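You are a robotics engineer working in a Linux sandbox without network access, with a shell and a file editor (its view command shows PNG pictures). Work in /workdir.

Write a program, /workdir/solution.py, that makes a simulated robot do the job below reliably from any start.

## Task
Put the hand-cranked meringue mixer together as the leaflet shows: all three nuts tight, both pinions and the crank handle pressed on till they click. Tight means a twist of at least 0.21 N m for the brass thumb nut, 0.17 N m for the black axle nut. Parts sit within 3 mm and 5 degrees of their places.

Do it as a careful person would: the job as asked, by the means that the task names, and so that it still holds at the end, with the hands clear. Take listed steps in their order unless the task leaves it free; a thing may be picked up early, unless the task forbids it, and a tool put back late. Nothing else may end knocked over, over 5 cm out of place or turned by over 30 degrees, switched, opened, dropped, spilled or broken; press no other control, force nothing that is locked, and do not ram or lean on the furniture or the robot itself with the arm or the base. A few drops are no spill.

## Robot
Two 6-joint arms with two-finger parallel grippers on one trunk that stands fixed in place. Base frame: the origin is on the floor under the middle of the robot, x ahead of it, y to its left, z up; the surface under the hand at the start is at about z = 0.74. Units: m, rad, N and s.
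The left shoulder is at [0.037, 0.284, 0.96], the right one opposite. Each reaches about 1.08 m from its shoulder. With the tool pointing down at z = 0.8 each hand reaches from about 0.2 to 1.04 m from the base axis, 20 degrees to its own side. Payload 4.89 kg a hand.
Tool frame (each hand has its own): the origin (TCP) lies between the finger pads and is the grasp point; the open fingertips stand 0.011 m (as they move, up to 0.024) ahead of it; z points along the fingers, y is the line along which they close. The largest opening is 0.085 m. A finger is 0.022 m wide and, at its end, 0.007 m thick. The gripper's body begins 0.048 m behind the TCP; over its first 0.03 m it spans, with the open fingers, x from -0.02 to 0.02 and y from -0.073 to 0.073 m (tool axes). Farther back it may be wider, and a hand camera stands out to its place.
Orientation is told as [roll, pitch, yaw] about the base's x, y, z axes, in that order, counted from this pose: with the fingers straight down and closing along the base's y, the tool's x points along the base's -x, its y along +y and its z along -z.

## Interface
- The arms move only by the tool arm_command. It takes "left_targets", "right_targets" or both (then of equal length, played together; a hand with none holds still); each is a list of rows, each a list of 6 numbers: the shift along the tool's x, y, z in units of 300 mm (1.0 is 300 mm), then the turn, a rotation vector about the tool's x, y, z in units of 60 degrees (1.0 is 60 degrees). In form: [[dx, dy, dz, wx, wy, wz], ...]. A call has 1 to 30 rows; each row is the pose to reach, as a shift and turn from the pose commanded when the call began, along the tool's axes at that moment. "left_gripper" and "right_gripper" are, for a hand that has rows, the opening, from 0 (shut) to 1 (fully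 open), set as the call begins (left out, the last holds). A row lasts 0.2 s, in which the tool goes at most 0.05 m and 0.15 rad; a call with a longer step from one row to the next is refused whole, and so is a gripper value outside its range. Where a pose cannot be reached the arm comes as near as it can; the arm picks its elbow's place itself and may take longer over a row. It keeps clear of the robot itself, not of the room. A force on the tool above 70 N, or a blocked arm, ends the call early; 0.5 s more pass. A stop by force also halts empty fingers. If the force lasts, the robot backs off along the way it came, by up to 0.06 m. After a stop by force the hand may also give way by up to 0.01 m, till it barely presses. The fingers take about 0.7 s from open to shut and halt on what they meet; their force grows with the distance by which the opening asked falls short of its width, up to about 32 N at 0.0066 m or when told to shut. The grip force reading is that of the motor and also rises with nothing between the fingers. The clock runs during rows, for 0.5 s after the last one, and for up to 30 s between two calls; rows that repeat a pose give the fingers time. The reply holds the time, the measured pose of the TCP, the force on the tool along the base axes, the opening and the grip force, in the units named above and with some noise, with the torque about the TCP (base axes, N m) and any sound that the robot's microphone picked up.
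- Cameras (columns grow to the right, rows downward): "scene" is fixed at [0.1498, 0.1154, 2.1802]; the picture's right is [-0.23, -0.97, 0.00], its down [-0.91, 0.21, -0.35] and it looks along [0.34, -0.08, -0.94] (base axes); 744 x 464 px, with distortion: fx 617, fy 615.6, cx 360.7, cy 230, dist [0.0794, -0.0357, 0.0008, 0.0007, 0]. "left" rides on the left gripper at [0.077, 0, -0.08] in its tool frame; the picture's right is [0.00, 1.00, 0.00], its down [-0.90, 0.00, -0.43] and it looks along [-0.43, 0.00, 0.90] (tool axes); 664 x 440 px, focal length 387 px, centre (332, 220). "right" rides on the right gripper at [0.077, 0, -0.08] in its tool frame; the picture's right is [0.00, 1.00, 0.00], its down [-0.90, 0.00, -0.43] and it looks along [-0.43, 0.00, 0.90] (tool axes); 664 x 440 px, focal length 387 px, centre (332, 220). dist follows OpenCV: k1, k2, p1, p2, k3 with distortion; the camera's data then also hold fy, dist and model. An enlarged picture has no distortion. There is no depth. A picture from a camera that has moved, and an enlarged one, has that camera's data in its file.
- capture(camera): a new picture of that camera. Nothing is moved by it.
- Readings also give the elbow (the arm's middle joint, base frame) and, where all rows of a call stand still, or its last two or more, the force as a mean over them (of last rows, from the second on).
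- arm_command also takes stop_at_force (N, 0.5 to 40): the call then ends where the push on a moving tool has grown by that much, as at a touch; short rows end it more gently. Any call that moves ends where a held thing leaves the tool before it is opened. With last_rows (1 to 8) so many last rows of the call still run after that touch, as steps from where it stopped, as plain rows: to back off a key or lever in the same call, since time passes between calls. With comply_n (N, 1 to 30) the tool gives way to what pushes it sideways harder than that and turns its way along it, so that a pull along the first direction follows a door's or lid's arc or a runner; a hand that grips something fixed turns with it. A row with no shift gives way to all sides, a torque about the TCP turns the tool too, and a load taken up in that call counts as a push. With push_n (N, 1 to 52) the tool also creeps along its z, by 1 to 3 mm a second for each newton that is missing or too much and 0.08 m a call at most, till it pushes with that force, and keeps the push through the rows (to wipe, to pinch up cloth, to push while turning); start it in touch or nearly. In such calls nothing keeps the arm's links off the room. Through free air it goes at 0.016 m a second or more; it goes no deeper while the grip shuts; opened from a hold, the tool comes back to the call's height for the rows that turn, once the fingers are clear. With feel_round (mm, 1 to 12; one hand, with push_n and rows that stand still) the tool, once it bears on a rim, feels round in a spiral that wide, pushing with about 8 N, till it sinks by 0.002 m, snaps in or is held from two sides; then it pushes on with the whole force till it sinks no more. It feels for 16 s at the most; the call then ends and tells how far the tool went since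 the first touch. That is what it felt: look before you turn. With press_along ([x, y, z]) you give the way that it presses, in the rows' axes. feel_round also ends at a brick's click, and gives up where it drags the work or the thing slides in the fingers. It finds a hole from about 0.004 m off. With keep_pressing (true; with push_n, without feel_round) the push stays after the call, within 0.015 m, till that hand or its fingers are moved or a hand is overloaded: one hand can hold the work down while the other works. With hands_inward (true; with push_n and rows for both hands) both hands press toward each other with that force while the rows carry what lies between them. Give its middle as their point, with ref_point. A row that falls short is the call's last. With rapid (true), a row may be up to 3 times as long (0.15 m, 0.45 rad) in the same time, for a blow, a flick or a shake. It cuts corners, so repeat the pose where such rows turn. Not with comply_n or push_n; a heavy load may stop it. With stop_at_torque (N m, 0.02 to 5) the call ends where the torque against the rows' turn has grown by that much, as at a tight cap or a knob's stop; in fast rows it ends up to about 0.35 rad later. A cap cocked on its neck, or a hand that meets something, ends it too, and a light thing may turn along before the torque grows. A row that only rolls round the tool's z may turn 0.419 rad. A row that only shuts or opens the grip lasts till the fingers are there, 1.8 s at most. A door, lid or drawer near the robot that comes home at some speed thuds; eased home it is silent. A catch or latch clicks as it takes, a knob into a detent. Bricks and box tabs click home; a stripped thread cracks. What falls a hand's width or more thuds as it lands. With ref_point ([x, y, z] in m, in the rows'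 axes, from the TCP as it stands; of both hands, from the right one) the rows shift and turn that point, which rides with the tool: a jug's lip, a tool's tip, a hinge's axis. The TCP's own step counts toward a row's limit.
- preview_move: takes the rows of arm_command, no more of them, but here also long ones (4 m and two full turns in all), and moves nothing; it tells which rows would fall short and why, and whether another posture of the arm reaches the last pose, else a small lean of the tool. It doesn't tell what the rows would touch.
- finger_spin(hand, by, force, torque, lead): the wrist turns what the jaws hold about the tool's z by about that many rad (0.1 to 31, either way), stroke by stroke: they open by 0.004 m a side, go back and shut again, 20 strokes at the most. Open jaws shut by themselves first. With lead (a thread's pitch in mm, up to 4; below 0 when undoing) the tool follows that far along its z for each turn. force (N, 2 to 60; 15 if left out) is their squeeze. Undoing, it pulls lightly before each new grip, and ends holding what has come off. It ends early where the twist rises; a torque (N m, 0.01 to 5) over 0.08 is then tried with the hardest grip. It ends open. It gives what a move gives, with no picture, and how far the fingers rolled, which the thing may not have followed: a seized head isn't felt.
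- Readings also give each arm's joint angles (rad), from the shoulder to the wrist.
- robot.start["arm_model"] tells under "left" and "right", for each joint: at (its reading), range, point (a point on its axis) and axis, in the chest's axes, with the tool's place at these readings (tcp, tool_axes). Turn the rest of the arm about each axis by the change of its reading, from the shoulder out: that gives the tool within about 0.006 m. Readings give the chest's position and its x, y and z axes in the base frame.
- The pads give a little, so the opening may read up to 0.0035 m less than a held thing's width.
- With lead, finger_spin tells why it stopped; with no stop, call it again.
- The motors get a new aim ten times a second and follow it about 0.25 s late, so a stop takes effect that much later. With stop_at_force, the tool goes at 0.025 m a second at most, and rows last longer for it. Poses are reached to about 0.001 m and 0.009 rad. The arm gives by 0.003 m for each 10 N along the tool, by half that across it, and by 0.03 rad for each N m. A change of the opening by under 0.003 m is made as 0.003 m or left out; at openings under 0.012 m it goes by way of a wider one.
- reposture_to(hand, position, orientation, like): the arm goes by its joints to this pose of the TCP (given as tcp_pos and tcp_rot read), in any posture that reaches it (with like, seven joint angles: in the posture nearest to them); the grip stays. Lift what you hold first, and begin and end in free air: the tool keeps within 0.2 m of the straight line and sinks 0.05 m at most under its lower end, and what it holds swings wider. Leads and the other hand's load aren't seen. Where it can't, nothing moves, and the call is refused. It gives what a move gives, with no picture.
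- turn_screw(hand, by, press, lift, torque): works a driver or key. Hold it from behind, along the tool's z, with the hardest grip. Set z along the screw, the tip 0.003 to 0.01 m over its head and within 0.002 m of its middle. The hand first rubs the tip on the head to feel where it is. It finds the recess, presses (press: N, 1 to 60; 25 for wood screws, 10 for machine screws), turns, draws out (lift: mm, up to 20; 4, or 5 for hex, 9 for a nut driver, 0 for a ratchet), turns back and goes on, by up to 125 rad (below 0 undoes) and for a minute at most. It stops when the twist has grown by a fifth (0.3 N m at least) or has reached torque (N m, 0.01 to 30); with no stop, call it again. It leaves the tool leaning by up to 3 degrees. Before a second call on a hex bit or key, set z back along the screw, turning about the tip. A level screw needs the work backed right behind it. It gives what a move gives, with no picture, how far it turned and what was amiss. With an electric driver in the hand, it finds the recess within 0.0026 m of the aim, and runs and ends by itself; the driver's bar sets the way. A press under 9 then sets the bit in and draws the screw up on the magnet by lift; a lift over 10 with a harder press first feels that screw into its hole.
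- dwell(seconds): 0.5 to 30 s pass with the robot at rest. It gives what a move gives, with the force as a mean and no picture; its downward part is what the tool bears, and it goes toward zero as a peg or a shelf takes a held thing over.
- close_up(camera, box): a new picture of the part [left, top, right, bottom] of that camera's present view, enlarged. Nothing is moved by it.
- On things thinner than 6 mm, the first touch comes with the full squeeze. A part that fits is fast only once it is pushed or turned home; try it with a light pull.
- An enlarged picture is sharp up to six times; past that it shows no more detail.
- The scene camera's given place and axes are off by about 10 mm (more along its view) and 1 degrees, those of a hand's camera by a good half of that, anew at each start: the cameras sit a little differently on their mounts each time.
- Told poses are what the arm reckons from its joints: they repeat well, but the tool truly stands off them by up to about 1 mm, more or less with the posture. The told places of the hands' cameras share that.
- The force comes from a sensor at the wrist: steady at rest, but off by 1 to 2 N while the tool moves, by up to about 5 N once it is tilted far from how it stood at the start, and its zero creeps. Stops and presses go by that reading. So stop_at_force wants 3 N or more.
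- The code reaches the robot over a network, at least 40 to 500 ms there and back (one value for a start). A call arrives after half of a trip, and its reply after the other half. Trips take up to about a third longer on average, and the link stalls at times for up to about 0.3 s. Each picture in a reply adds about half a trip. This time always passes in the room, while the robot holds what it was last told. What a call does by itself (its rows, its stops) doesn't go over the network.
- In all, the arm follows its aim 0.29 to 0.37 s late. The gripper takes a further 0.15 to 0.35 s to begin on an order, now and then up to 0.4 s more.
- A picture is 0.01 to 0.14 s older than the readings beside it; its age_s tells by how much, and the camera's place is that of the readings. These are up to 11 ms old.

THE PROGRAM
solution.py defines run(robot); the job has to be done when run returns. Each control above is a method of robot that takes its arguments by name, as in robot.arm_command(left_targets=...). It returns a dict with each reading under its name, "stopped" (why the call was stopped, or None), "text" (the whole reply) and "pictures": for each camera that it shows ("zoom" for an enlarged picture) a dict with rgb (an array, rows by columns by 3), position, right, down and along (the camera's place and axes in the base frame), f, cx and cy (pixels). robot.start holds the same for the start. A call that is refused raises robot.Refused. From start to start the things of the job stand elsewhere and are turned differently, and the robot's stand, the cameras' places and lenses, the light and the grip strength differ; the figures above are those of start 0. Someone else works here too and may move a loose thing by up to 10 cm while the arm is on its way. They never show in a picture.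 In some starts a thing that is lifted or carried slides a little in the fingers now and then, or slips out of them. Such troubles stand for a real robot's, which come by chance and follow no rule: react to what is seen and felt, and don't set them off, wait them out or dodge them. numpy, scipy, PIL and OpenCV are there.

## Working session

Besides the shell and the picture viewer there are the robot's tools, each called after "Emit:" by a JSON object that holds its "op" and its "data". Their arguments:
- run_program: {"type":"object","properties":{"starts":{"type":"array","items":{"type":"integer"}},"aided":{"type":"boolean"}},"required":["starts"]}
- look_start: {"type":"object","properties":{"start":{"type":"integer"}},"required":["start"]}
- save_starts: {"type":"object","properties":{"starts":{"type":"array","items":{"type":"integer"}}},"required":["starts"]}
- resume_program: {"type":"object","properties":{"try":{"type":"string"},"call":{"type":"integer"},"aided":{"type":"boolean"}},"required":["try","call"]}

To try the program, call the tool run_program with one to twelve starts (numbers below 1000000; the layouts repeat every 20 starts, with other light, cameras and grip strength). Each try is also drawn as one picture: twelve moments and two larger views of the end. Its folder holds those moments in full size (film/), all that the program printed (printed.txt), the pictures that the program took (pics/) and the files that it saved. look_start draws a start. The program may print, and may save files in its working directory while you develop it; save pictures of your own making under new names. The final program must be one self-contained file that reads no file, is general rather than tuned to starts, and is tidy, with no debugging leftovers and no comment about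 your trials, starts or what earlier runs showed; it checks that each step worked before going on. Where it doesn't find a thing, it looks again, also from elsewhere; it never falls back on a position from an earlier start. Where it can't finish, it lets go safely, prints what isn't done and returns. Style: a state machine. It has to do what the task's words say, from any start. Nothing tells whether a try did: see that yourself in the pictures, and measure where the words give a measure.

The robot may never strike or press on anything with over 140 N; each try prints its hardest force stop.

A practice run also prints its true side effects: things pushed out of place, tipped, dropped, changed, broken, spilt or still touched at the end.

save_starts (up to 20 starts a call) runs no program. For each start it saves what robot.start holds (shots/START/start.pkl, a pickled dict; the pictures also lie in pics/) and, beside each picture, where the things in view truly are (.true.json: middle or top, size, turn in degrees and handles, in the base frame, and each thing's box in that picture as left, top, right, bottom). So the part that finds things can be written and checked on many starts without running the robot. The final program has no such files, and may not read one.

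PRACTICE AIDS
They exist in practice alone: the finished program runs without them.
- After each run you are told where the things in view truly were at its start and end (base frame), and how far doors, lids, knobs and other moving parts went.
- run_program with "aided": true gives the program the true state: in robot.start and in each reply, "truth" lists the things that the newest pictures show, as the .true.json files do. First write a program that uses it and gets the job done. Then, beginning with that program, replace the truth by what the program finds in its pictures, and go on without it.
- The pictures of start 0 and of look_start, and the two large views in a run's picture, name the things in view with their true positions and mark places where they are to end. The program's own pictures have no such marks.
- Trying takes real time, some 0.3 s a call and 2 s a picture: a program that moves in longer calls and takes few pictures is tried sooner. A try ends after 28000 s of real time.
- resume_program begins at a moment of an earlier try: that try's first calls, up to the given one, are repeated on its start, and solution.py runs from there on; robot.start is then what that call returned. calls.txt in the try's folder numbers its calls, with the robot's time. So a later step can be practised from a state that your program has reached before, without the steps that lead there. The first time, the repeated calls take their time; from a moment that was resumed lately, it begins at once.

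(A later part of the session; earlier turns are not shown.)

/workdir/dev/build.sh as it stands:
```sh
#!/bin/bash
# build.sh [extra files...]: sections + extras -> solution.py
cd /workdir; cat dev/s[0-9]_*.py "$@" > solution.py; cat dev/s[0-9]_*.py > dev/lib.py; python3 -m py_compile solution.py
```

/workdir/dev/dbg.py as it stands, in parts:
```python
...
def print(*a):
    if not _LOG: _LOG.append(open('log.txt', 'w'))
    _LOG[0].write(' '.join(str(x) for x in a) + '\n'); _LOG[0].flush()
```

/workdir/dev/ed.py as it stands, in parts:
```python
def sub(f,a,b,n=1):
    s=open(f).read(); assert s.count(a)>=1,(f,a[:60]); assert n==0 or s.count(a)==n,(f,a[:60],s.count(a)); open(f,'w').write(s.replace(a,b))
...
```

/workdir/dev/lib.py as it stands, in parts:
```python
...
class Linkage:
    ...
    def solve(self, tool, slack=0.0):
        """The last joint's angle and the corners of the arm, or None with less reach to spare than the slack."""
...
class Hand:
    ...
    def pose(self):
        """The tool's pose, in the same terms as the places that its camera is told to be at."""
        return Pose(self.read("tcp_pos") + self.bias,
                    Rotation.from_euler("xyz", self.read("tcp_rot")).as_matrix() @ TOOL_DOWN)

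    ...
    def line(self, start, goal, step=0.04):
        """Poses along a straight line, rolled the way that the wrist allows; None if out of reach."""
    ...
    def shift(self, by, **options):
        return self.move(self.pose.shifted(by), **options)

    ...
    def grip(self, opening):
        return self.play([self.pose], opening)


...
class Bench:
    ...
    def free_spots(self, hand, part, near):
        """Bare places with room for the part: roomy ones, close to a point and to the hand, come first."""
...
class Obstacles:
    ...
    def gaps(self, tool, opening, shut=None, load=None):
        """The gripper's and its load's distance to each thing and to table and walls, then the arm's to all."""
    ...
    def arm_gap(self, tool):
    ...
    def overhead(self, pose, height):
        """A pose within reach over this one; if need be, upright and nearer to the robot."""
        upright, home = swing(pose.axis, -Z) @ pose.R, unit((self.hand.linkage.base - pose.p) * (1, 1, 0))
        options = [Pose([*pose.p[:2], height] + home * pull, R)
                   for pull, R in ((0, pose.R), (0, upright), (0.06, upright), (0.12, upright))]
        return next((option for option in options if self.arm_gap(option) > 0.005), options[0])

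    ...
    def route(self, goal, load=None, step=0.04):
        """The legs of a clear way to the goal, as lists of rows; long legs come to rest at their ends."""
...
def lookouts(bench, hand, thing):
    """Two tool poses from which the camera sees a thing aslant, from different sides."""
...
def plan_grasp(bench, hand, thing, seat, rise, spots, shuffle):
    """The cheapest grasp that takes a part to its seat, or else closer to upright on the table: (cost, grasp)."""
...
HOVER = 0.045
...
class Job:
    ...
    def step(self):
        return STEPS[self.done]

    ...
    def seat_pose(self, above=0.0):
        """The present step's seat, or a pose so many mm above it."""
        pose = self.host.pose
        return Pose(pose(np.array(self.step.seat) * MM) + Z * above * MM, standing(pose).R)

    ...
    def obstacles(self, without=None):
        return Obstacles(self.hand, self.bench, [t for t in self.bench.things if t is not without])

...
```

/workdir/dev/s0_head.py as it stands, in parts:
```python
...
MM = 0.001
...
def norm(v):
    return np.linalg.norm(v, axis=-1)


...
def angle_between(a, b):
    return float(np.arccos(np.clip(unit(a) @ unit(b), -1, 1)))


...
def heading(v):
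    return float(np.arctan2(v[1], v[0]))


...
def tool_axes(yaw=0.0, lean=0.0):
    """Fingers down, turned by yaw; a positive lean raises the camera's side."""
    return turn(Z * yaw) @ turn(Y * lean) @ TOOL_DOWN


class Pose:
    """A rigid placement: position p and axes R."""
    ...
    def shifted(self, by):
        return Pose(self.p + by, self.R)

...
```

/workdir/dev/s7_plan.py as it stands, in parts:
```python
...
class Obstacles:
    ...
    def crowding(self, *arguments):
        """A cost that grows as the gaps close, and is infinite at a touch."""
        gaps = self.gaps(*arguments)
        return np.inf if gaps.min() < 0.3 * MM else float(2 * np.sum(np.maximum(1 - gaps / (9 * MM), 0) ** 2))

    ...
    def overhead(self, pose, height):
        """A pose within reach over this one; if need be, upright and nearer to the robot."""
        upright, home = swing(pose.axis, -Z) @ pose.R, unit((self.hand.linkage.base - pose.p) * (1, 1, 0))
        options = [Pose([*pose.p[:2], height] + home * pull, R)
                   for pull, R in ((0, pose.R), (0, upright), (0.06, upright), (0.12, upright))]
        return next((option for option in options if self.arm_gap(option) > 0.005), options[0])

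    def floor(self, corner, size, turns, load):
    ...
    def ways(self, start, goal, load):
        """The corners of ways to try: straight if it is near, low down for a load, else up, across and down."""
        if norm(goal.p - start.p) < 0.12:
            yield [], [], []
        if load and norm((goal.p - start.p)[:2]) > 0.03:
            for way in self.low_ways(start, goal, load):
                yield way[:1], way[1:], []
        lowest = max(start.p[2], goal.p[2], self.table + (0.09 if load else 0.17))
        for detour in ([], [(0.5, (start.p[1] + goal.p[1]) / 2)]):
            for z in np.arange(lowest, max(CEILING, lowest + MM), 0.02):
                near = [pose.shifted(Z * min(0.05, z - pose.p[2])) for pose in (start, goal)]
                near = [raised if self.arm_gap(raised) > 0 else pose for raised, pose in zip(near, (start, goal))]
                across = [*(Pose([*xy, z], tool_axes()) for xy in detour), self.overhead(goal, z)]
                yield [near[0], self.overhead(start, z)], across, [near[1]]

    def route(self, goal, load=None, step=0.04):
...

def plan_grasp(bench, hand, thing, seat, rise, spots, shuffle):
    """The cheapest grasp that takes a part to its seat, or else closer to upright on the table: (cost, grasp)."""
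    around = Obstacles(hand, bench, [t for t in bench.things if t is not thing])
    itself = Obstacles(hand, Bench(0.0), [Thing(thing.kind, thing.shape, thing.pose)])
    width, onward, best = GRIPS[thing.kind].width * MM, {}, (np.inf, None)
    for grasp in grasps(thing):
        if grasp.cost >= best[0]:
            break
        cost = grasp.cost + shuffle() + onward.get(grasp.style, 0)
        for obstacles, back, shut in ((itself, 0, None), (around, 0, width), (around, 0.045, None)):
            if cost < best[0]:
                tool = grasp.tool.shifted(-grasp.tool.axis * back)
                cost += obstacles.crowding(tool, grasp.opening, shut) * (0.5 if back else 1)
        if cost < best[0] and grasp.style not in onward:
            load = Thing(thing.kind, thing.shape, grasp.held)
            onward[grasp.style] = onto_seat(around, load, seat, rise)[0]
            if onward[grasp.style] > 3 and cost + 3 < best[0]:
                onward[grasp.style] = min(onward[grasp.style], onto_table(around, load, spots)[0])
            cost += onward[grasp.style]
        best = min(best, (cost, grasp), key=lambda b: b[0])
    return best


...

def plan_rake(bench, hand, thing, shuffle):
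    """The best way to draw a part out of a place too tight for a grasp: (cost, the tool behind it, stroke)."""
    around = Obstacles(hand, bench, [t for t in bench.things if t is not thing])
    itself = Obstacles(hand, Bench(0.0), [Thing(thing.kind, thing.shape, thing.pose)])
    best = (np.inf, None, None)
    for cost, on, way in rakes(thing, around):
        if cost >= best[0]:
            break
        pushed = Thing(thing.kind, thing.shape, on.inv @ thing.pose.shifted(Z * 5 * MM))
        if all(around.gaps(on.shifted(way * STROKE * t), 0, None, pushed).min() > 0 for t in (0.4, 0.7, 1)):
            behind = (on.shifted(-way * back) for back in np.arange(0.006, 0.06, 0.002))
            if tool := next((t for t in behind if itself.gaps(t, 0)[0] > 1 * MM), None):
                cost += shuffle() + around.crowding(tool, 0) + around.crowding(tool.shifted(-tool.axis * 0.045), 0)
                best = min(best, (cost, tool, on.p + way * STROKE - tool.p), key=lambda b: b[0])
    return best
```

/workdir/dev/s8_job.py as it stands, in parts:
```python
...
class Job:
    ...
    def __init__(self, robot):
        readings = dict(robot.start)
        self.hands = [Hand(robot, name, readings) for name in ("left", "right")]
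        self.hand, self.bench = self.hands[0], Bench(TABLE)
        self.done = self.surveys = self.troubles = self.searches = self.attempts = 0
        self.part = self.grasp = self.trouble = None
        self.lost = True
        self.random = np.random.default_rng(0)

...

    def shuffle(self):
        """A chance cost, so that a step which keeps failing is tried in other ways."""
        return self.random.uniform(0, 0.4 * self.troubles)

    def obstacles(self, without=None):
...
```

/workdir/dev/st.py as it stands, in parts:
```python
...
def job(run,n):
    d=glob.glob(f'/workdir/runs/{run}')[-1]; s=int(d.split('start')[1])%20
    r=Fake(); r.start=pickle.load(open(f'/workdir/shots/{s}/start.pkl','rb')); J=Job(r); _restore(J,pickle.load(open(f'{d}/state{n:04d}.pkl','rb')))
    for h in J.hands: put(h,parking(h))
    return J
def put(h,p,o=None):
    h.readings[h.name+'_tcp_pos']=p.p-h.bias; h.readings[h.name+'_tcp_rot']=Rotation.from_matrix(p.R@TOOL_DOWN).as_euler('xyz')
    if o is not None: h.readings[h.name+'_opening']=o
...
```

```bash
cd /workdir && sed -n 291,562p dev/s8_job.py; cat dev/st.py; cat dev/t_x.py
```

```text
        if self.step.host == GEAR:
            self.look_at_crank()
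        part = self.part = parts[-1] if self.troubles % 3 == 2 else parts[0]
        side = part.heart[1] - bench.mixer[STAND].pose.p[1] + 0.06 * self.hand.side
        hands = sorted(self.hands, key=lambda hand: -hand.side * side)
        hand, poses = next(((h, p) for h in hands if (p := lookouts(bench, h, part))), (None, None))
        if hand is None:
            bench.refuted.append((kind, part.heart))
            raise Lost(f"there is no place to see the {kind} from")
        self.use(hand)
        hand.grip(FULL_OPENING)
        sights = {thing: [] for thing in (*bench.neighbours(part), part)}
        for pose in poses:
            self.travel(pose)
            for thing in sights:
                sights[thing].append(self.sight(thing.heart, thing.shape.paint_reach + 0.014))
        for thing, pair in sights.items():
            screens = self.screens(pair, thing.heart, thing.shape.paint_reach, thing)
            fit = recognise(thing.kind, thing.pose, pair, screens)
            if fit and fit.sound:
                thing.pose, thing.margin = fit.pose, 0.8 * MM
            elif thing is part:
                bench.refuted.append((kind, part.heart))
                raise Lost(f"the {kind} is not where it was")
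        if GRIPS[kind].reversible and part.pose.axis[2] < 0:
            part.pose = part.pose @ Pose(Z * part.shape.height, turn(X * np.pi))
        if self.sits(part.pose):
            return self.accept(part.pose)
        return self.choose_grasp(sorted(hands, key=lambda h: h is not hand))

    def choose_grasp(self, hands):
        """Plans the grasp, with the first of the hands unless the other does it much better."""
        plans, step = [], self.step
        self.attempts += 1
        if self.attempts % 5 == 0:
            raise Trouble(f"the {step.kind} has been taken up several times to no avail")
        for hand in hands:
            spots = self.bench.free_spots(hand, self.part, self.part.heart)
            cost, grasp = plan_grasp(self.bench, hand, self.part, self.seat_pose(step.rest + 1.5), step.entry * MM,
                                     spots, self.shuffle)
            plans.append((cost + 1.5 * len(plans), hand, grasp))
            if cost < 3:
                break
        cost, hand, self.grasp = min(plans, key=lambda plan: plan[0])
        if cost == np.inf:
            return State.RAKE
        self.use(hand)
        return State.PICK

    def rake(self):
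        """Draws a part that the fingers cannot get round into the open."""
        for hand in sorted(self.hands, key=lambda h: h is not self.hand):
            _, tool, stroke = plan_rake(self.bench, hand, self.part, self.shuffle)
            if tool:
                self.use(hand)
                hand.grip(0)
                self.travel(tool.shifted(-tool.axis * HOVER), gently=True)
                if not hand.move(tool, step=0.005, stop_at_force=5)["stopped"]:
                    hand.shift(stroke, step=0.005, stop_at_force=10)
                break
        raise Lost(f"there was no room to grasp the {self.step.kind}")

    def pick(self):
        """Looks once more from just above the part, takes it and lifts it clear."""
        hand, part, grasp, grip = self.hand, self.part, self.grasp, GRIPS[self.part.kind]
        back = -grasp.tool.axis * HOVER
        hand.grip(grasp.opening)
        self.travel(grasp.tool.shifted(back), gently=True)
        fit = self.look_again(part, stiffness(0.002, (0.03, 0.03, 0.03), lever=part.heart - part.pose.p))
        moved = fit.pose(part.shape.heart) - part.heart
        if not fit.as_expected or norm(moved) > 5 * MM:
            raise Trouble(f"the {part.kind} has moved")
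        tool = grasp.tool.shifted(moved * (1, 1, 0))
        hand.move(tool.shifted(back * 0.9), rest=1)
        touched = hand.move(tool, step=0.005, stop_at_force=5)["stopped"]
        if (tool.p - hand.pose.p) @ tool.axis > 3 * MM:
            raise Trouble(f"the fingers met something on their way to the {part.kind}")
        short = grasp.held.p[2] - fingertip(grip.width * MM)
        if grip.thin and short > 0 and not touched:
            hand.shift(tool.axis * (short + 4 * MM), step=0.001, stop_at_force=4)
        elif touched and not grip.thin:
            hand.shift(-tool.axis * 0.8 * MM, rest=1)
        held = hand.pose.inv @ tool @ grasp.held
        hand.grip((grip.width - 2.5) * MM if grip.thin else 0)
        if not -5.5 < hand.opening / MM - grip.width < 4.5:
            hand.grip(grasp.opening)
            raise Trouble(f"the fingers did not shut on the {part.kind} as they should")
        centred, tipping = held.shifted(Y * (grasp.held.p - held.p)), turn(X * np.sign(held.p[1]) * grip.flare)
        hand.taken = centred.turned_about(Z * pad_middle(hand.opening), tipping)
        hand.load = Thing(part.kind, part.shape, hand.taken)
        self.bench.loose.remove(part)
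        hand.shift(Z * (0.05 if part.kind == "beater" else 0.03), step=0.008, rest=3, opening=0)
        self.check_load()
        self.look_at_load()
        return State.CARRY

    def carry(self):
        """Brings the part over its seat and lines it up by what the camera shows of both."""
        hand, step = self.hand, self.step
        cost, tool = onto_seat(self.obstacles(), hand.load, self.seat_pose(step.rest + 1.5), step.entry * MM)
        if cost == np.inf:
            return State.SET_DOWN
        self.travel(tool.shifted(Z * (step.entry - step.rest + 11) * MM), gently=True)
        for tolerance in (0.025, 0.025, 0.04, 0.06, 0.06):
            self.look_at_load()
            self.look_at_host()
            tool = lined_up(hand.pose, hand.load, self.seat_pose(step.entry + 12))
            if norm((tool.p - hand.pose.p)[:2]) < 1.5 * MM and norm(rotvec(tool.R @ hand.pose.R.T)) < tolerance:
                return State.SEAT
            if onto_seat(self.obstacles(), hand.load, self.seat_pose(step.rest + 1.5), step.entry * MM)[0] == np.inf:
                return State.SET_DOWN
            self.travel(tool)
        raise Trouble(f"the {step.kind} does not line up with its seat")

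    def seat(self):
        """Lowers the part till it bears, feeling for the way in where it catches, and lets go."""
        hand, step = self.hand, self.step
        hand.snaps = 0
        hand.move(lined_up(hand.pose, hand.load, self.seat_pose(step.entry + 4)), step=0.004)
        hand.move(lined_up(hand.pose, hand.load, self.seat_pose(step.entry + 3)))
        slack = min(4.5, 0.55 * (step.entry - step.rest))
        for force, feel in ((4, 0), (7, 0), (6, 3), (9, 0), (6, 5)):
            if feel:
                down = [float(v) for v in -Z @ hand.pose.R]
                felt = hand.play([hand.pose] * 2, push_n=9, feel_round=feel, press_along=down)["stopped"] or ""
                slack += 1.5 * ("two sides" in felt)
            hand.shift(-Z * (self.height() + 4 * MM), step=0.003, stop_at_force=force)
            self.check_load()
            if force == 7 and self.height() > slack * MM:
                with suppress(Askew):
                    self.look_at_load()
            if self.height() < slack * MM:
                self.let_go()
                return State.CHECK
        raise Trouble(f"the {step.kind} sticks {self.height() / MM:.0f} mm above its seat")

    def set_down(self):
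        """Stands the part on a bare place, to take it anew."""
        hand = self.hand
        spots = self.bench.free_spots(hand, hand.load, hand.carried.heart)
        tool = onto_table(self.obstacles(), hand.load, spots)[1]
        if tool is None:
            raise Trouble(f"there is no room to set the {hand.load.kind} down")
        ground = (tool @ hand.load.pose)(hand.load.shape.corners)[:, 2].min()
        self.travel(tool.shifted(Z * 0.025), gently=True)
        with suppress(Askew):
            self.look_at_load()
        hand.move(resting(hand.pose.R, hand.load, hand.carried.heart, ground + 0.008), step=0.01)
        self.put_down()
        return State.SURVEY if self.lost else State.FIND

    def check(self):
        """Looks whether the part has stayed on its seat; in doubt, and for the bowl's tilt, it takes two views."""
        part, step = self.part, self.step
        part.pose = Pose(self.seat_pose(step.rest).p, standing(part.pose).R)
        if part.kind == "bowl":
            return State.FIND
        fit = self.look_again(part, stiffness((0.001, 0.001, 0.003), (0.05, 0.05, 0.1), lever=part.heart - part.pose.p))
        return self.accept(fit.pose) if fit.sound and self.sits(fit.pose) else State.FIND

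    def accept(self, pose):
        """Counts the part as one of the mixer's."""
        part, seat = self.part, self.seat_pose(self.step.rest)
        part.pose, part.margin = Pose(seat.p, seat.R if part.kind == "bridge" else standing(pose).R), 0.5 * MM
        self.bench.loose.remove(part)
        self.bench.mixer.append(part)
        return self.resume()

    def tighten(self):
        """Spins the nut down till the twist is reached, and looks whether it is down."""
        hand, step, nut = self.hand, self.step, self.bench.mixer[-1]
        opening = release_opening(step.kind)
        reach_on_shutting = fingertip(GRIPS[step.kind].width * MM) - fingertip(opening)
        tool = self.come_down_on(nut, nut.pose.p + Z * (4 * MM + reach_on_shutting), opening)
        if hand.move(tool, step=0.004, stop_at_force=5)["stopped"]:
            raise Lost(f"the fingers met something on their way to the {step.kind}")
        thread = nut.pose.p[2] - self.seat_pose().p[2]
        for calls in range(1, 7):
            reply = hand.call("finger_spin", hand=hand.name, by=25, force=15, torque=step.torque, lead=step.lead)
            if reply["stopped"]:
                break
            sunk = min(calls * TURNS_A_CALL * step.lead * MM, thread)
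            hand.move(Pose(tool.p - Z * sunk, hand.pose.R), step=0.004, stop_at_force=5)
        self.withdraw(nut)
        height = self.measure_height(nut)
        if "torque asked" not in (reply["stopped"] or "") or height > 0.6 * step.rest * MM:
            raise Trouble(f"the {step.kind} is not tight")
        return State.ADVANCE

    def press(self):
        """Presses the part on with the fingertips, harder and harder till it clicks."""
        hand, part = self.hand, self.bench.mixer[-1]
        if not hand.snaps:
            tool = self.come_down_on(part, part.pose(Z * part.shape.height), 0.011 if part.kind == "pinion" else 0.0)
            if not hand.move(tool.shifted(-Z * 0.009), step=0.003, stop_at_force=4)["stopped"]:
                self.unseat()
            for force in (12, 20, 28, 36, 44, 52):
                if not hand.snaps:
                    hand.play([hand.pose] * 8, push_n=force)
            hand.shift(Z * 0.012, step=0.004, rest=0)
            hand.grip(0.04)
            self.withdraw(part)
        if self.measure_height(part) > 4.5 * MM or not hand.snaps:
            raise Trouble(f"the {part.kind} has not clicked on")
        return State.ADVANCE

    def measure_height(self, part):
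        """How far the part that was placed last is above its seat."""
        self.look_at_host()
        part.pose = Pose(self.seat_pose().p, part.pose.R)
        fit = self.look_again(part, stiffness((0.0004, 0.0004, 0.005), (0.02, 0.02, 0.3)))
        if not fit.as_expected:
            self.unseat()
        part.pose = Pose([*part.pose.p[:2], max(fit.pose.p[2], part.pose.p[2])], standing(fit.pose).R)
        return part.pose.p[2] - self.seat_pose().p[2]

    def unseat(self):
        """The part that was placed last has gone from its seat, and counts as loose again."""
        self.bench.loose.append(self.bench.mixer.pop())
        raise Trouble(f"the {self.step.kind} is no longer on its seat")

    def advance(self):
        """Goes on to the next step."""
        self.done, self.part = self.done + 1, None
        self.troubles = self.searches = self.attempts = 0
        return State.FIND if self.done < len(STEPS) else State.PARK

    def recover(self):
        """Backs out into free air and takes the step up again; a load is set down rather than taken on a survey."""
        with suppress(Trouble):
            self.back_out()
        self.use(next((hand for hand in self.hands if hand.load), self.hand))
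        was_lost, self.lost = self.lost, self.lost or isinstance(self.trouble, Lost)
        if self.hand.load and not was_lost and (isinstance(self.trouble, (Lost, Askew)) or self.troubles % 3 == 0):
            return State.SET_DOWN
        return State.SURVEY if self.lost else self.resume()

    def back_out(self):
        """Draws the hand back, and up till it and its load are over the mixer's parts nearby."""
        hand = self.hand
        if not hand.load and hand.pose.p[2] < self.bench.table + 0.25:
            hand.retreat(HOVER, (-hand.pose.axis, Z))
        near = [t for t in self.bench.mixer if norm((t.points - hand.pose.p)[:, :2]).min() < 0.08]
        top = max([t.points[:, 2].max() for t in near], default=self.bench.table + BOARD)
        lowest = hand.carried.points[:, 2].min() if hand.load else hand.pose.p[2] - 0.03
        if lowest < top + 0.015:
            hand.retreat(top + 0.02 - lowest, [Z])

    def give_up(self):
        """Tells what is left, and sets down what is held: on a bare place, or failing that where it is."""
        print("Not done: " + ", ".join(step.kind for step in STEPS[self.done:]) + ".")
        with suppress(*SETBACKS):
            self.back_out()
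        for hand, release in itertools.product(self.hands, (self.set_down, self.put_down)):
            if hand.load:
                with suppress(*SETBACKS):
                    self.use(hand)
                    release()
        return State.PARK

    def park(self):
        """Takes both hands clear of the work."""
        for self.hand in sorted(self.hands, key=lambda hand: hand is not self.hand):
            with suppress(*SETBACKS):
                self.travel(parking(self.hand))
        if self.done == len(STEPS):
            print("The mixer is assembled.")
        return State.END


def run(robot):
    Job(robot).run()
from col import *
import time
src=open('/workdir/dev/trace.py').read()
exec(src[src.index('def _restore'):src.index('for _s in State')])
class Fake:
    class Refused(Exception): pass
def job(run,n):
    d=glob.glob(f'/workdir/runs/{run}')[-1]; s=int(d.split('start')[1])%20
    r=Fake(); r.start=pickle.load(open(f'/workdir/shots/{s}/start.pkl','rb')); J=Job(r); _restore(J,pickle.load(open(f'{d}/state{n:04d}.pkl','rb')))
    for h in J.hands: put(h,parking(h))
    return J
def put(h,p,o=None):
    h.readings[h.name+'_tcp_pos']=p.p-h.bias; h.readings[h.name+'_tcp_rot']=Rotation.from_matrix(p.R@TOOL_DOWN).as_euler('xyz')
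    if o is not None: h.readings[h.name+'_opening']=o
def shot(run,n):
    d=pickle.load(open(glob.glob(f'/workdir/runs/{run}/o{n:03d}_*.pkl')[-1],'rb')); V=[]
    for v in d['views']:
        w=View.__new__(View); w.tool=Pose(*v['tool']); w.mount=Pose(*v['mount']); w.rgb=cv2.imdecode(v['rgb'],1); w.opening=v['opening']; w.f=v['f']; w.centre=v['centre']; w.size=np.array(w.rgb.shape[1::-1]); V.append(Sight(w,d['tone']))
    d['S']=V; d['pose']=Pose(*d['pose']); d['fit']=d['fit'] and Pose(*d['fit']); d['screens']=[Thing(k,SHAPES[k],Pose(p,R)) for k,p,R in d['screens']]
    return d

def run(robot):
    global PATIENCE
    RUN,N,S='019_start76',605,16
    robot.start['pictures']={n:robot.capture(camera=n)['pictures'][n] for n in ('left','right')}
    if 'arm_model' not in robot.start: robot.start['arm_model']=pickle.load(open(f'/workdir/shots/{S}/start.pkl','rb'))['arm_model']
    J=Job(robot); _restore(J,pickle.load(open(f'/workdir/runs/{RUN}/state{N:04d}.pkl','rb'))); J.lost=False
    Job.survey0=Job.survey
    first=[1]
    def survey(self):
        if first: first.pop(); return State.FIND
        return self.survey0()
    Job.survey=survey
    seat=Job.seat; todo=[1]
    def failing(self):
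        if todo: todo.pop(); self.troubles=99; raise Trouble('injected')
        return seat(self)
    Job.seat=failing
    try:
        J.run()
        builtins.print(f'done {J.done}/14', _TROUBLES, [h.load for h in J.hands])
        J.troubles=J.searches=J.attempts=0; J.lost=False; first.append(1); todo.append(1)
        sd=Job.set_down
        def no_room(self): raise ValueError('injected')
        carry=Job.carry
        def early(self): self.troubles=99; raise Trouble('injected')
        Job.set_down=no_room; Job.carry=early
        J.run()
        builtins.print(f'done {J.done}/14', _TROUBLES, [h.load for h in J.hands])
        Job.set_down=sd; Job.carry=carry; todo.clear(); J.troubles=J.searches=J.attempts=0; first.append(1)
        J.run()
        builtins.print(f'done {J.done}/14', _TROUBLES, [h.load for h in J.hands])
    except Exception: builtins.print(traceback.format_exc()[-900:])
```

```bash
cd /workdir && ls runs/025_start76/state* && cat > dev/a.py <<'EOF'
from st import *
J=job('025_start76',220)
h=J.hands[1]; J.hand=h
part=[t for t in J.bench.loose if t.kind=='handle'][0]; J.part=part
print(part.pose.p, part.pose.axis)
spots=J.bench.free_spots(h,part,part.heart)
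t=time.time()
cost,g=plan_grasp(J.bench,h,part,J.seat_pose(J.step.rest+1.5),J.step.entry*MM,spots,lambda:0)
print(cost,g.tool.p,g.tool.R.round(2),time.time()-t)
goal=g.tool.shifted(-g.tool.axis*HOVER)
ob=J.obstacles()
print('goal gaps',(ob.gaps(goal,g.opening)*1000).round(1), h.linkage.solve(goal,0.02))
poses=lookouts(J.bench,h,part)
for p in poses:
    put(h,p,g.opening)
    print('start',p.p.round(3),heading(np.cross(p.R[:,1],Z)),(ob.gaps(p,g.opening)*1000).round(1)[-2:])
    for z in (0.82,0.85,0.9,0.95,1.0,1.05):
        o=ob.overhead(goal,z); print(z,o.p.round(3),round(angle_between(o.axis,-Z),2),round(ob.arm_gap(o),4), round(ob.arm_gap(Pose([*goal.p[:2],z],goal.R)),4))
    try: print(len(ob.route(goal)))
    except Trouble as e: print(e)
EOF
cd dev && ./build.sh >/dev/null; python3 a.py
```

```text
runs/025_start76/state0000.pkl
runs/025_start76/state0053.pkl
runs/025_start76/state0101.pkl
runs/025_start76/state0136.pkl
runs/025_start76/state0158.pkl
runs/025_start76/state0209.pkl
runs/025_start76/state0220.pkl
runs/025_start76/state0230.pkl
runs/025_start76/state0240.pkl
runs/025_start76/state0250.pkl
runs/025_start76/state0259.pkl
runs/025_start76/state0269.pkl
runs/025_start76/state0279.pkl
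runs/025_start76/state0289.pkl
runs/025_start76/state0299.pkl
runs/025_start76/state0308.pkl
runs/025_start76/state0318.pkl
runs/025_start76/state0328.pkl
runs/025_start76/state0338.pkl
[ 0.5495 -0.235   0.7642] [-0.9586  0.1158 -0.26  ]
3.7510365620844177 [ 0.492  -0.2281  0.7679] [[-0.74  0.12  0.67]
 [ 0.09  0.99 -0.08]
 [-0.67  0.   -0.74]] 1.7668859958648682
goal gaps [20.  19.5 19.5 19.  19.  19.5 19.5 19.5 19.5 19.5 19.5 19.5 19.5 19.5 19.5 19.5 19.5 19.5 19.5 19.2 20.  20. ] (np.float64(0.32093572349579524), (array([ 0.2904, -0.3413,  1.3084]), array([ 0.265 , -0.3492,  0.9174]), array([ 0.2274, -0.2279,  0.9174]), array([ 0.3011, -0.205 ,  0.9809]), array([-0.2964,  0.9551,  0.    ]), array([0.7372, 0.2288, 0.6358])))
start [ 0.491 -0.19   0.923] -0.84 [20. 20.]
0.82 [ 0.462 -0.224  0.82 ] 0.0 0.02 -1.0
0.85 [ 0.462 -0.224  0.85 ] 0.0 0.02 -1.0
0.9 [ 0.462 -0.224  0.9  ] 0.73 0.02 0.02
0.95 [ 0.462 -0.224  0.95 ] 0.73 0.02 0.02
1.0 [ 0.462 -0.224  1.   ] 0.73 0.02 0.02
1.05 [ 0.462 -0.224  1.05 ] 0.73 0.02 0.02
no clear way for the right hand to [ 0.462 -0.224  0.801]
start [ 0.484 -0.268  0.923] 0.84 [20. 20.]
0.82 [ 0.462 -0.224  0.82 ] 0.0 0.02 -1.0
0.85 [ 0.462 -0.224  0.85 ] 0.0 0.02 -1.0
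0.9 [ 0.462 -0.224  0.9  ] 0.73 0.02 0.02
0.95 [ 0.462 -0.224  0.95 ] 0.73 0.02 0.02
1.0 [ 0.462 -0.224  1.   ] 0.73 0.02 0.02
1.05 [ 0.462 -0.224  1.05 ] 0.73 0.02 0.02
no clear way for the right hand to [ 0.462 -0.224  0.801]
```

```bash
cd /workdir && cat dev/x_mc.py; cat dev/trace.py; grep -n -B8 -A8 "no clear way" runs/023_start67/log.txt runs/024_start79/log.txt | cut -c1-230
```

```text
"""where would a dropped part be beyond any grasp?"""
from st import *
import sys
run,n=sys.argv[1],int(sys.argv[2]); N=int(sys.argv[3]); kinds=sys.argv[4].split(',')
J=job(run,n); B=J.bench; rng=np.random.default_rng(1)
fixed=[t for t in B.things if t not in B.loose]; B.loose=[]
cloud=np.concatenate([t.points for t in fixed])
from scipy.spatial import cKDTree
tree=cKDTree(cloud); flat=cKDTree(cloud[:,:2])
def ground(p):
    for t in fixed:
        if t.kind in('board','stand') and t.shape.solids[0].region.contains(*t.pose.inv(np.array([[p[0],p[1],0]]))[:,:2].T)[0]: return t.pose.p[2]+(.009 if t.kind=='board' else .016)
    return B.table
def feasible(part):
    for hand in J.hands[::-1]:
        around=Obstacles(hand,B,fixed); itself=Obstacles(hand,Bench(0.0),[Thing(part.kind,part.shape,part.pose)]); w=GRIPS[part.kind].width*MM
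        if hand.linkage.solve(Pose(part.heart,tool_axes())) is None and norm(part.heart-hand.linkage.base)>1.05: continue
        for g in grasps(part):
            if around.arm_gap(g.tool)<.0003: continue
            if all(o.crowding(g.tool.shifted(-g.tool.axis*b),g.opening,s)<np.inf for o,b,s in((around,0,w),(itself,0,None),(around,.045,None))): return g.cost
    return None
im=np.full((900,1100,3),255,np.uint8)
px=lambda p:(int(550-p[1]*1000*1.0+0),int(1100-p[0]*1000))
for p in cloud[::3]: cv2.circle(im,px(p),1,(int(255-(p[2]-.74)*900)%256,)*3 if p[2]>.752 else (215,235,240),-1)
for kind in kinds:
    lying=kind.endswith('_'); kind=kind.strip('_').replace('.',' '); sh=SHAPES[kind]; bad=tot=0; t0=time.time()
    while tot<N:
        xy=rng.uniform((.33,-.55),(.98,.2)); R=turn(Z*rng.uniform(0,7))@(turn(Y*np.pi/2) if lying else np.eye(3))
        z=ground(xy); pose=Pose([*(xy-(R@sh.heart)[:2]),z-(sh.corners@R.T)[:,2].min()],R); pts=pose(sh.skin)
        if any(abs(ground(q)-z)>.001 for q in pts[::len(pts)//25]): continue
        hi=pts[pts[:,2]>z+.003]; dist=tree.query(hi)[0]; near=cloud[cloud[:,2]>z+.002]
        d=cKDTree(near[np.all(np.abs(near[:,:2]-xy)<.12,1)].reshape(-1,3) if np.any(np.all(np.abs(near[:,:2]-xy)<.12,1)) else np.full((1,3),9.)).query(hi)[0].min()
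        if d<.0015 or (d>.008 and rng.random()>.08) or any(t.shape.contains(t.pose.inv(hi)).any() for t in fixed) or norm(xy-B.mixer[0].pose.p[:2])<.05: continue
        part=Thing(kind,sh,pose,.0008); c=feasible(part); tot+=1; bad+=c is None
        cv2.line(im,px(pose.p),px(pose(Z*sh.height)),(0,0,255) if c is None else (255,0,0) if c>6 else (0,160,0),2); cv2.circle(im,px(pose(Z*sh.height)),4,(0,0,255) if c is None else (255,0,0) if c>6 else (0,160,0),-1)
    print(kind,lying,bad,'of',tot,round(time.time()-t0),'s',flush=True)
cv2.imwrite(sys.argv[5] if len(sys.argv)>5 else '/workdir/v/a.png',im[60:830,280:])


# ======================================================= dev trace
import builtins, os, traceback
_N = [0]
def _f(v): return np.round(np.asarray(v) * 1000, 1).tolist()
def _overlay(tag, view, kind, pose, screens=()):
    _N[0] += 1
    im = np.clip(view.rgb * 1.3, 0, 255).astype(np.uint8).copy()
    e = Evidence(view, None, screens).edges(SHAPES[kind], pose)
    for q, o in zip(view.project(pose(e[0])), e[3]):
        cv2.circle(im, (int(round(q[0] * 16)), int(round(q[1] * 16))), 18, (0, 255, 0) if o else (255, 0, 255), -1, cv2.LINE_AA, 4)
    name = f'o{_N[0]:03d}_{tag}_{kind.replace(" ", "")}'
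    cv2.imwrite(name + '.jpg', im[::-1, ::-1, ::-1], [cv2.IMWRITE_JPEG_QUALITY, 80])
    return name
def _pk(view): return dict(rgb=cv2.imencode('.png', view.rgb)[1], f=view.f, centre=view.centre, tool=(view.tool.p, view.tool.R), mount=(view.mount.p, view.mount.R), opening=view.opening)
def _ts(things): return [(t.kind, t.pose.p, t.pose.R) for t in things]
def _delta(kind, a, b): return f'd={_f(b(SHAPES[kind].heart) - a(SHAPES[kind].heart))} r={np.degrees(rotvec(b.R @ a.R.T)).round(1).tolist()}'
_JOB = []
_refit = refit
def refit(kind, pose, sight, screens, spring):
    fit = _refit(kind, pose, sight, screens, spring)
    n = _overlay('ref', sight.view, kind, fit.pose, screens)
    dump(n, dict(kind=kind, pose=(pose.p, pose.R), fit=(fit.pose.p, fit.pose.R), views=[_pk(sight.view)], screens=_ts(screens), spring=spring, tone=_JOB[0].hand.tone))
    print(f'    {n} s={fit.support:.2f} c={fit.colour:.2f} n={fit.count} {_delta(kind, pose, fit.pose)}')
    return fit
_inhand = fit_in_hand
def fit_in_hand(kind, pose, sight):
    fit = _inhand(kind, pose, sight); t = sight.view.tool.inv
    n = _overlay('hand', sight.view, kind, fit.pose)
    dump(n, dict(kind=kind, pose=(pose.p, pose.R), fit=(fit.pose.p, fit.pose.R), views=[_pk(sight.view)], screens=[], tone=_JOB[0].hand.tone))
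    print(f'    {n} s={fit.support:.2f} c={fit.colour:.2f} n={fit.count} {_delta(kind, t @ pose, t @ fit.pose)} heart={_f((t @ fit.pose)(SHAPES[kind].heart))} pitch={np.degrees(pitch_of(t @ fit.pose)):.1f} o={sight.view.opening}')
    return fit
_recognise = recognise
def recognise(kind, guess, sights, screens=(), polish=2):
    fit = _recognise(kind, guess, sights, screens, polish)
    if polish == 2:
        n = [_overlay('find', s.view, kind, fit.pose if fit else guess, screens) for s in sights][0]
        dump(n, dict(kind=kind, pose=(guess.p, guess.R), fit=fit and (fit.pose.p, fit.pose.R), views=[_pk(s.view) for s in sights], screens=_ts(screens), tone=_JOB[0].hand.tone))
        print(f'    {n} ' + (f's={fit.support:.2f} c={fit.colour:.2f} n={fit.count} at={_f(fit.pose(SHAPES[kind].middle))} tilt={np.degrees(angle_between(fit.pose.axis, Z)):.0f} {_delta(kind, guess, fit.pose).split(" r=")[0]}' if fit else 'None'))
    return fit
_call = Hand.call
_CALLS = [0]
def _traced_call(self, control, **a):
    _CALLS[0] += 1
    r = _call(self, control, **a)
    extra = [l for l in r['text'].split('\n') if l.startswith(('heard', 'fingers rolled', 'strokes', 'felt', 'feel'))]
    opts = {k: v for k, v in a.items() if k in ('stop_at_force', 'push_n', 'feel_round')}
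    if r.get('stopped') or extra or 'push_n' in a or a.get('stop_at_force', 7) != 7:
        print(f"    #{_CALLS[0]} {control} {opts} p={_f(self.pose.p)} F={self.read('contact_force').tolist()} o={self.opening} {(r.get('stopped') or '')[:70]} {extra or ''}" + (f" load={_f(self.carried.pose.p - _JOB[0].seat_pose(_JOB[0].step.rest).p)}" if self.load and _JOB[0].bench.mixer else ''))
        if 'feel_round' in a: print('      ', [l for l in r['text'].split('\n') if not l.startswith(('left', 'right', 'chest', 'clock'))])
    return r
Hand.call = _traced_call
_TROUBLES = []
def _wrap(name):
    inner = getattr(Job, name)
    def outer(self):
        _JOB[:] = [self]; t0 = time.process_time()
        print(f"[{self.hand.readings['clock']:.0f}s #{_CALLS[0]}] {name.upper()} {STEPS[min(self.done, 13)].kind} ({self.done}) {self.hand.name}")
        if name == 'find':
            dump(f'state{_CALLS[0]:04d}', _state(self))
        try:
            out = inner(self)
        except Exception as t:
            print('  !!', type(t).__name__, t if isinstance(t, Trouble) else traceback.format_exc()); _TROUBLES.append(f'{self.done}:{name}: {str(t)[:60]}'); raise
        if name == 'survey':
            print('    table', round(self.bench.table, 4), self.bench.area.round(2).tolist(), [_f(h.told_mount.p - CAMERA_ON_TOOL.p) for h in self.hands], 'stand', _f(self.bench.mixer[0].pose.p), round(np.degrees(heading(self.bench.mixer[0].pose.R[:, 0])), 1), [(t.kind, _f(t.heart)[:2]) for t in self.bench.loose])
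        if name == 'find' and out is State.PICK:
            g = self.grasp; print(f'    grasp {self.hand.name} pitch={np.degrees(g.style[0]):.0f} lean={np.degrees(angle_between(g.tool.axis, -Z)):.0f} yaw={np.degrees(heading(np.cross(g.tool.R[:, 1], Z))):.0f} h={_f(g.style[1:3])} o={g.opening} cpu={time.process_time() - t0:.0f}')
        return out
    setattr(Job, name, outer)
def _state(J):
    B = J.bench; L = B.leaflet
    return dict(done=J.done, hand=J.hand.name, table=B.table, bare=B.bare, leaflet=(L.shape.solids[0].loop, L.shape.height, L.pose.p, L.pose.R),
                groups={g: [(t.kind, t.pose.p, t.pose.R, t.margin) for t in getattr(B, g)] for g in ('fittings', 'mixer', 'loose')},
                hands=[(h.mount.p, h.mount.R, h.bias, h.tone) for h in J.hands], told=[h.told_mount.p for h in J.hands], area=B.area)
def _restore(J, d):
    B = J.bench; J.done, J.surveys, B.table, B.bare = d['done'], 1, d['table'], d['bare']
    loop, h, p, R = d['leaflet']; B.leaflet = Thing('leaflet', Shape(Prism(loop / MM, 0, h / MM, spacing=8), spacing=8), Pose(p, R))
    for g, L in d['groups'].items(): setattr(B, g, [Thing(k, SHAPES[k], Pose(p, R), m) for k, p, R, m in L])
    for hand, (p, R, bias, tone) in zip(J.hands, d['hands']):
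        hand.mount, hand.bias, hand.tone = Pose(p, R), bias, tone
        if hand.name == d['hand']: J.hand = hand
    for hand, p in zip(J.hands, d.get('told', [])): hand.told_mount = Pose(p, CAMERA_ON_TOOL.R)
    B.area = d.get('area', B.area)
for _s in State:
    if _s is not State.END: _wrap(_s.name.lower())
def run(robot):
    t0 = time.time(); J = Job(robot)
    try:
        J.run()
    except Exception:
        builtins.print(traceback.format_exc()[-900:])
    builtins.print(f'done {J.done}/14 real {time.time() - t0:.0f}s cpu {time.process_time():.0f}s', _TROUBLES[:8], len(_TROUBLES))
runs/023_start67/log.txt-92-    #170 arm_command {'stop_at_force': 5} p=[640.9, -151.1, 774.4] F=[-0.3, -1.3, 0.2] o=0.0432  
runs/023_start67/log.txt-93-    o039_hand_thumbnut s=0.86 c=0.85 n=149 d=[0.2, 0.4, 0.0] r=[1.8, 1.0, -0.2] heart=[-7.9, 0.4, 21.3] pitch=62.1 o=0.0269
runs/023_start67/log.txt-94-[536s #173] CARRY thumb nut (4) right
runs/023_start67/log.txt-95-[536s #173] SET_DOWN thumb nut (4) right
runs/023_start67/log.txt-96-    #175 arm_command {'stop_at_force': np.float64(7.04053297223112)} p=[601.8, -212.7, 798.8] F=[-0.4, 1.1, 0.9] o=0.0269   load=[-19.2, -285.2, -83.8]
runs/023_start67/log.txt-97-    o040_hand_thumbnut s=0.86 c=0.85 n=149 d=[0.2, 0.4, 0.1] r=[1.6, 1.3, -0.2] heart=[-7.9, 0.4, 21.4] pitch=61.8 o=0.0269
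runs/023_start67/log.txt-98-    #178 arm_command {'stop_at_force': 4} p=[602.4, -213.1, 772.9] F=[-0.6, 1.2, 2.3] o=0.0269 stopped in row 7 (right hand): the force on the tool changed by as muc  load=[-18.5, -285.4, -109.9]
runs/023_start67/log.txt-99-[565s #180] FIND thumb nut (4) right
runs/023_start67/log.txt:100:  !! Trouble no clear way for the right hand to [ 0.548 -0.257  0.92 ]
runs/023_start67/log.txt-101-[567s #181] RECOVER thumb nut (4) right
runs/023_start67/log.txt:102:Trying again: no clear way for the right hand to [ 0.548 -0.257  0.92 ].
runs/023_start67/log.txt-103-[572s #183] FIND thumb nut (4) right
runs/023_start67/log.txt-104-    o041_find_thumbnut s=0.73 c=0.89 n=410 at=[588.3, -218.7, 756.1] tilt=2 d=[0.0, -0.4, -0.1]
runs/023_start67/log.txt-105-    grasp right pitch=0 lean=2 yaw=-15 h=[10.7, 6.0] o=0.043000000000000003 cpu=5
runs/023_start67/log.txt-106-[580s #188] PICK thumb nut (4) right
runs/023_start67/log.txt-107-    #190 arm_command {'stop_at_force': np.float64(8.29830443642598)} p=[586.7, -218.0, 822.5] F=[-0.2, -0.6, 0.1] o=0.0432  
runs/023_start67/log.txt-108-    o043_ref_thumbnut s=0.81 c=0.87 n=204 d=[-0.2, 0.3, 0.3] r=[0.1, 1.1, -0.1]
runs/023_start67/log.txt-109-    #193 arm_command {'stop_at_force': 5} p=[587.7, -218.0, 777.5] F=[0.0, -1.0, 0.1] o=0.0432  
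runs/023_start67/log.txt-110-    o044_hand_thumbnut s=0.90 c=0.88 n=132 d=[0.1, 0.5, -1.3] r=[0.4, 1.7, 22.1] heart=[0.3, 0.5, 20.4] pitch=-1.9 o=0.0269
--
runs/024_start79/log.txt-170-    o066_find_pinion s=0.94 c=0.79 n=549 at=[617.7, -114.8, 754.5] tilt=180 d=[-0.0, -0.3, 0.3]
runs/024_start79/log.txt-171-    grasp right pitch=9 lean=9 yaw=-30 h=[11.0, 5.5] o=0.037 cpu=28
runs/024_start79/log.txt-172-[982s #276] PICK pinion (8) right
runs/024_start79/log.txt-173-    #279 arm_command {'stop_at_force': np.float64(7.0276626973017065)} p=[626.1, -119.8, 821.8] F=[-0.4, -0.2, 0.8] o=0.0367  
runs/024_start79/log.txt-174-    o068_ref_pinion s=0.97 c=0.69 n=274 d=[-0.2, 0.2, 0.4] r=[-0.3, -0.0, -0.1]
runs/024_start79/log.txt-175-    #282 arm_command {'stop_at_force': 5} p=[619.9, -116.2, 777.2] F=[-0.2, -0.3, 0.5] o=0.0367  
runs/024_start79/log.txt-176-    o069_hand_pinion s=0.95 c=0.70 n=199 d=[0.1, 0.1, 0.1] r=[0.2, -0.1, -0.2] heart=[-0.8, 0.1, 23.0] pitch=9.1 o=0.0224
runs/024_start79/log.txt-177-[1030s #285] CARRY pinion (8) right
runs/024_start79/log.txt:178:  !! Trouble no clear way for the right hand to [0.612 0.005 0.912]
runs/024_start79/log.txt-179-[1030s #285] RECOVER pinion (8) right
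runs/024_start79/log.txt:180:Trying again: no clear way for the right hand to [0.612 0.005 0.912].
runs/024_start79/log.txt-181-[1036s #286] CARRY pinion (8) right
runs/024_start79/log.txt-182-    #288 arm_command {'stop_at_force': np.float64(7.006904153238144)} p=[611.3, 5.5, 911.8] F=[-0.6, -0.7, 0.0] o=0.0224   load=[-0.5, 0.2, 21.7]
runs/024_start79/log.txt-183-    o070_hand_pinion s=0.96 c=0.82 n=199 d=[0.1, 0.1, 0.0] r=[0.1, -0.2, -0.3] heart=[-0.8, 0.1, 22.9] pitch=9.2 o=0.0224
runs/024_start79/log.txt-184-    o071_ref_beater s=0.90 c=0.87 n=114 d=[-0.1, -0.5, -0.0] r=[-0.0, -0.0, 0.0]
runs/024_start79/log.txt-185-[1042s #290] SEAT pinion (8) right
runs/024_start79/log.txt-186-    #293 arm_command {'stop_at_force': 4} p=[611.9, 4.4, 889.9] F=[-0.9, -0.3, 0.2] o=0.0224 stopped in row 7 (right hand): the force on the tool changed by as muc  load=[0.1, -0.7, -0.1]
runs/024_start79/log.txt-187-[1054s #295] CHECK pinion (8) right
runs/024_start79/log.txt-188-    o072_ref_pinion s=0.96 c=0.82 n=264 d=[-0.2, -0.4, -0.2] r=[-0.1, 0.2, 0.1]
```

```bash
cd /workdir/dev && cat ed.py && mkdir -p old9 && cp s[0-9]_*.py old9/ && cat > a.py <<'EOF'
from ed import *
sub('s7_plan.py','''        """A pose within reach over this one; if need be, upright and nearer to the robot."""
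''','''        """A pose over this one that the arm can rise to; if need be, upright and nearer to the robot."""
''')
sub('s7_plan.py','''        return next((option for option in options if self.arm_gap(option) > 0.005), options[0])
''','''        free = [option for option in options if self.arm_gap(option) > 0.005] or options[:1]
        rises = (self.hand.line(pose, option) for option in free)
        return next((rows[-1] for rows in rises if rows and all(self.arm_gap(row) > 0 for row in rows)), free[0])
''')
sub('s7_plan.py','''                across = [*(Pose([*xy, z], tool_axes()) for xy in detour), self.overhead(goal, z)]
                yield [near[0], self.overhead(start, z)], across, [near[1]]
''','''                across = [*(Pose([*xy, z], tool_axes()) for xy in detour), self.overhead(near[1], z)]
                yield [near[0], self.overhead(near[0], z)], across, [near[1]]
''')
sub('s7_plan.py','def plan_grasp(bench, hand, thing, seat, rise, spots, shuffle):','def plan_grasp(bench, hand, thing, seat, rise, spots, doubt):')
sub('s7_plan.py','cost = grasp.cost + shuffle() + onward','cost = grasp.cost + doubt(grasp.tool) + onward')
sub('s7_plan.py','def plan_rake(bench, hand, thing, shuffle):','def plan_rake(bench, hand, thing, doubt):')
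sub('s7_plan.py','cost += shuffle() + around.crowding(tool, 0) + around.crowding(tool.shifted(-tool.axis * 0.045), 0)','cost += doubt(tool) + around.crowding(tool, 0) + around.crowding(tool.shifted(-tool.axis * 0.045), 0)')
sub('s8_job.py','''    def shuffle(self):
        """A chance cost, so that a step which keeps failing is tried in other ways."""
        return self.random.uniform(0, 0.4 * self.troubles)
''','''    def doubt(self, tool):
        """A cost for being like the grasps that missed, and one by chance, so that a step is retried in other ways."""
        alike = sum(norm(tool.p - old.p) < 0.02 and np.trace(tool.R.T @ old.R) > 2.85 for old in self.misses)
        return 2 * alike + self.random.uniform(0, 0.4 * self.troubles)
''')
sub('s8_job.py','spots, self.shuffle)','spots, self.doubt)')
sub('s8_job.py','self.part, self.shuffle)','self.part, self.doubt)')
sub('s8_job.py','''        self.lost = True
        self.random''','''        self.lost, self.misses = True, []
        self.random''')
sub('s8_job.py','''        back = -grasp.tool.axis * HOVER
        hand.grip(grasp.opening)
''','''        back = -grasp.tool.axis * HOVER
        self.misses.append(grasp.tool)
        hand.grip(grasp.opening)
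''')
sub('s8_job.py','''        self.bench.loose.remove(part)
        hand.shift(Z * (0.05''','''        self.bench.loose.remove(part)
        self.misses.pop()
        hand.shift(Z * (0.05''')
sub('s8_job.py','''        self.done, self.part = self.done + 1, None
''','''        self.done, self.part, self.misses = self.done + 1, None, []
''')
EOF
python3 a.py && ./build.sh && cat > a.py <<'EOF'
from st import *
J=job('025_start76',220)
h=J.hands[1]; J.hand=h
part=[t for t in J.bench.loose if t.kind=='handle'][0]; J.part=part
spots=J.bench.free_spots(h,part,part.heart)
ob=J.obstacles()
poses=lookouts(J.bench,h,part)
for k in range(5):
    t=time.time()
    cost,g=plan_grasp(J.bench,h,part,J.seat_pose(J.step.rest+1.5),J.step.entry*MM,spots,J.doubt)
    print(round(cost,2),g.tool.p.round(3),'pitch',np.degrees(g.style[0]).round(),'lean',np.degrees(angle_between(g.tool.axis,-Z)).round(),'yaw',np.degrees(heading(np.cross(g.tool.R[:,1],Z))).round(),round(time.time()-t,1))
    goal=g.tool.shifted(-g.tool.axis*HOVER)
    for p in poses:
        put(h,p,g.opening); t=time.time()
        try: print('   ',[(len(l),l[-1].p.round(3).tolist(),round(angle_between(l[-1].axis,-Z),2)) for l in ob.route(goal)],round(time.time()-t,1))
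        except Trouble as e: print(e)
    J.misses.append(g.tool)
EOF
python3 a.py; grep -n "shuffle" s[0-9]_*.py x_*.py | head
```

```text
def sub(f,a,b,n=1):
    s=open(f).read(); assert s.count(a)>=1,(f,a[:60]); assert n==0 or s.count(a)==n,(f,a[:60],s.count(a)); open(f,'w').write(s.replace(a,b))
def between(f,a,b,new):
    s=open(f).read(); i=s.index(a); j=s.index(b,i+1); open(f,'w').write(s[:i]+new+s[j:])
3.75 [ 0.492 -0.228  0.768] pitch 63.0 lean 42.0 yaw -7.0 1.7
    [(7, [0.462, -0.224, 0.923], 0.0), (7, [0.462, -0.224, 0.801], 0.73)] 0.1
    [(9, [0.462, -0.224, 0.923], 0.0), (7, [0.462, -0.224, 0.801], 0.73)] 0.1
5.75 [ 0.492 -0.228  0.768] pitch 63.0 lean 42.0 yaw -7.0 3.8
    [(7, [0.462, -0.224, 0.923], 0.0), (7, [0.462, -0.224, 0.801], 0.73)] 0.1
    [(9, [0.462, -0.224, 0.923], 0.0), (7, [0.462, -0.224, 0.801], 0.73)] 0.1
7.72 [ 0.492 -0.228  0.768] pitch -63.0 lean 42.0 yaw 173.0 8.1
    [(31, [0.462, -0.224, 0.923], 0.0), (7, [0.462, -0.224, 0.801], 0.73)] 0.2
    [(18, [0.462, -0.224, 0.923], 0.0), (7, [0.462, -0.224, 0.801], 0.73)] 0.1
7.75 [ 0.492 -0.228  0.768] pitch 63.0 lean 42.0 yaw -7.0 5.1
    [(7, [0.462, -0.224, 0.923], 0.0), (7, [0.462, -0.224, 0.801], 0.73)] 0.1
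    [(9, [0.462, -0.224, 0.923], 0.0), (7, [0.462, -0.224, 0.801], 0.73)] 0.1
9.72 [ 0.492 -0.228  0.768] pitch -63.0 lean 42.0 yaw 173.0 18.2
    [(31, [0.462, -0.224, 0.923], 0.0), (7, [0.462, -0.224, 0.801], 0.73)] 0.2
    [(18, [0.462, -0.224, 0.923], 0.0), (7, [0.462, -0.224, 0.801], 0.73)] 0.1
```

```bash
cd /workdir; wc -l runs/025_start76/calls.txt; head -3 runs/025_start76/calls.txt | cut -c1-200; sed -n 600,612p runs/025_start76/calls.txt | cut -c1-160; sed -n 808,822p runs/025_start76/calls.txt | cut -c1-160
```

```text
957 runs/025_start76/calls.txt
1 3.2 s arm_command
2 4.2 s arm_command
3 7.7 s arm_command
600 1757.2 s arm_command
601 1757.4 s capture
602 1760.0 s arm_command
603 1760.2 s capture
604 1763.3 s arm_command
605 1763.5 s capture
606 1763.7 s capture
607 1764.0 s capture
608 1765.1 s arm_command
609 1768.7 s arm_command
610 1768.9 s close_up
611 1774.0 s arm_command
612 1775.0 s arm_command
808 2187.4 s capture
809 2191.1 s arm_command
810 2191.3 s capture
811 2194.3 s arm_command
812 2194.5 s capture
813 2197.6 s arm_command
814 2197.8 s capture
815 2200.8 s arm_command
816 2201.0 s capture
817 2205.5 s arm_command
818 2208.8 s arm_command
819 2209.0 s close_up
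820 2213.9 s arm_command
821 2215.0 s arm_command
822 2218.9 s arm_command
```

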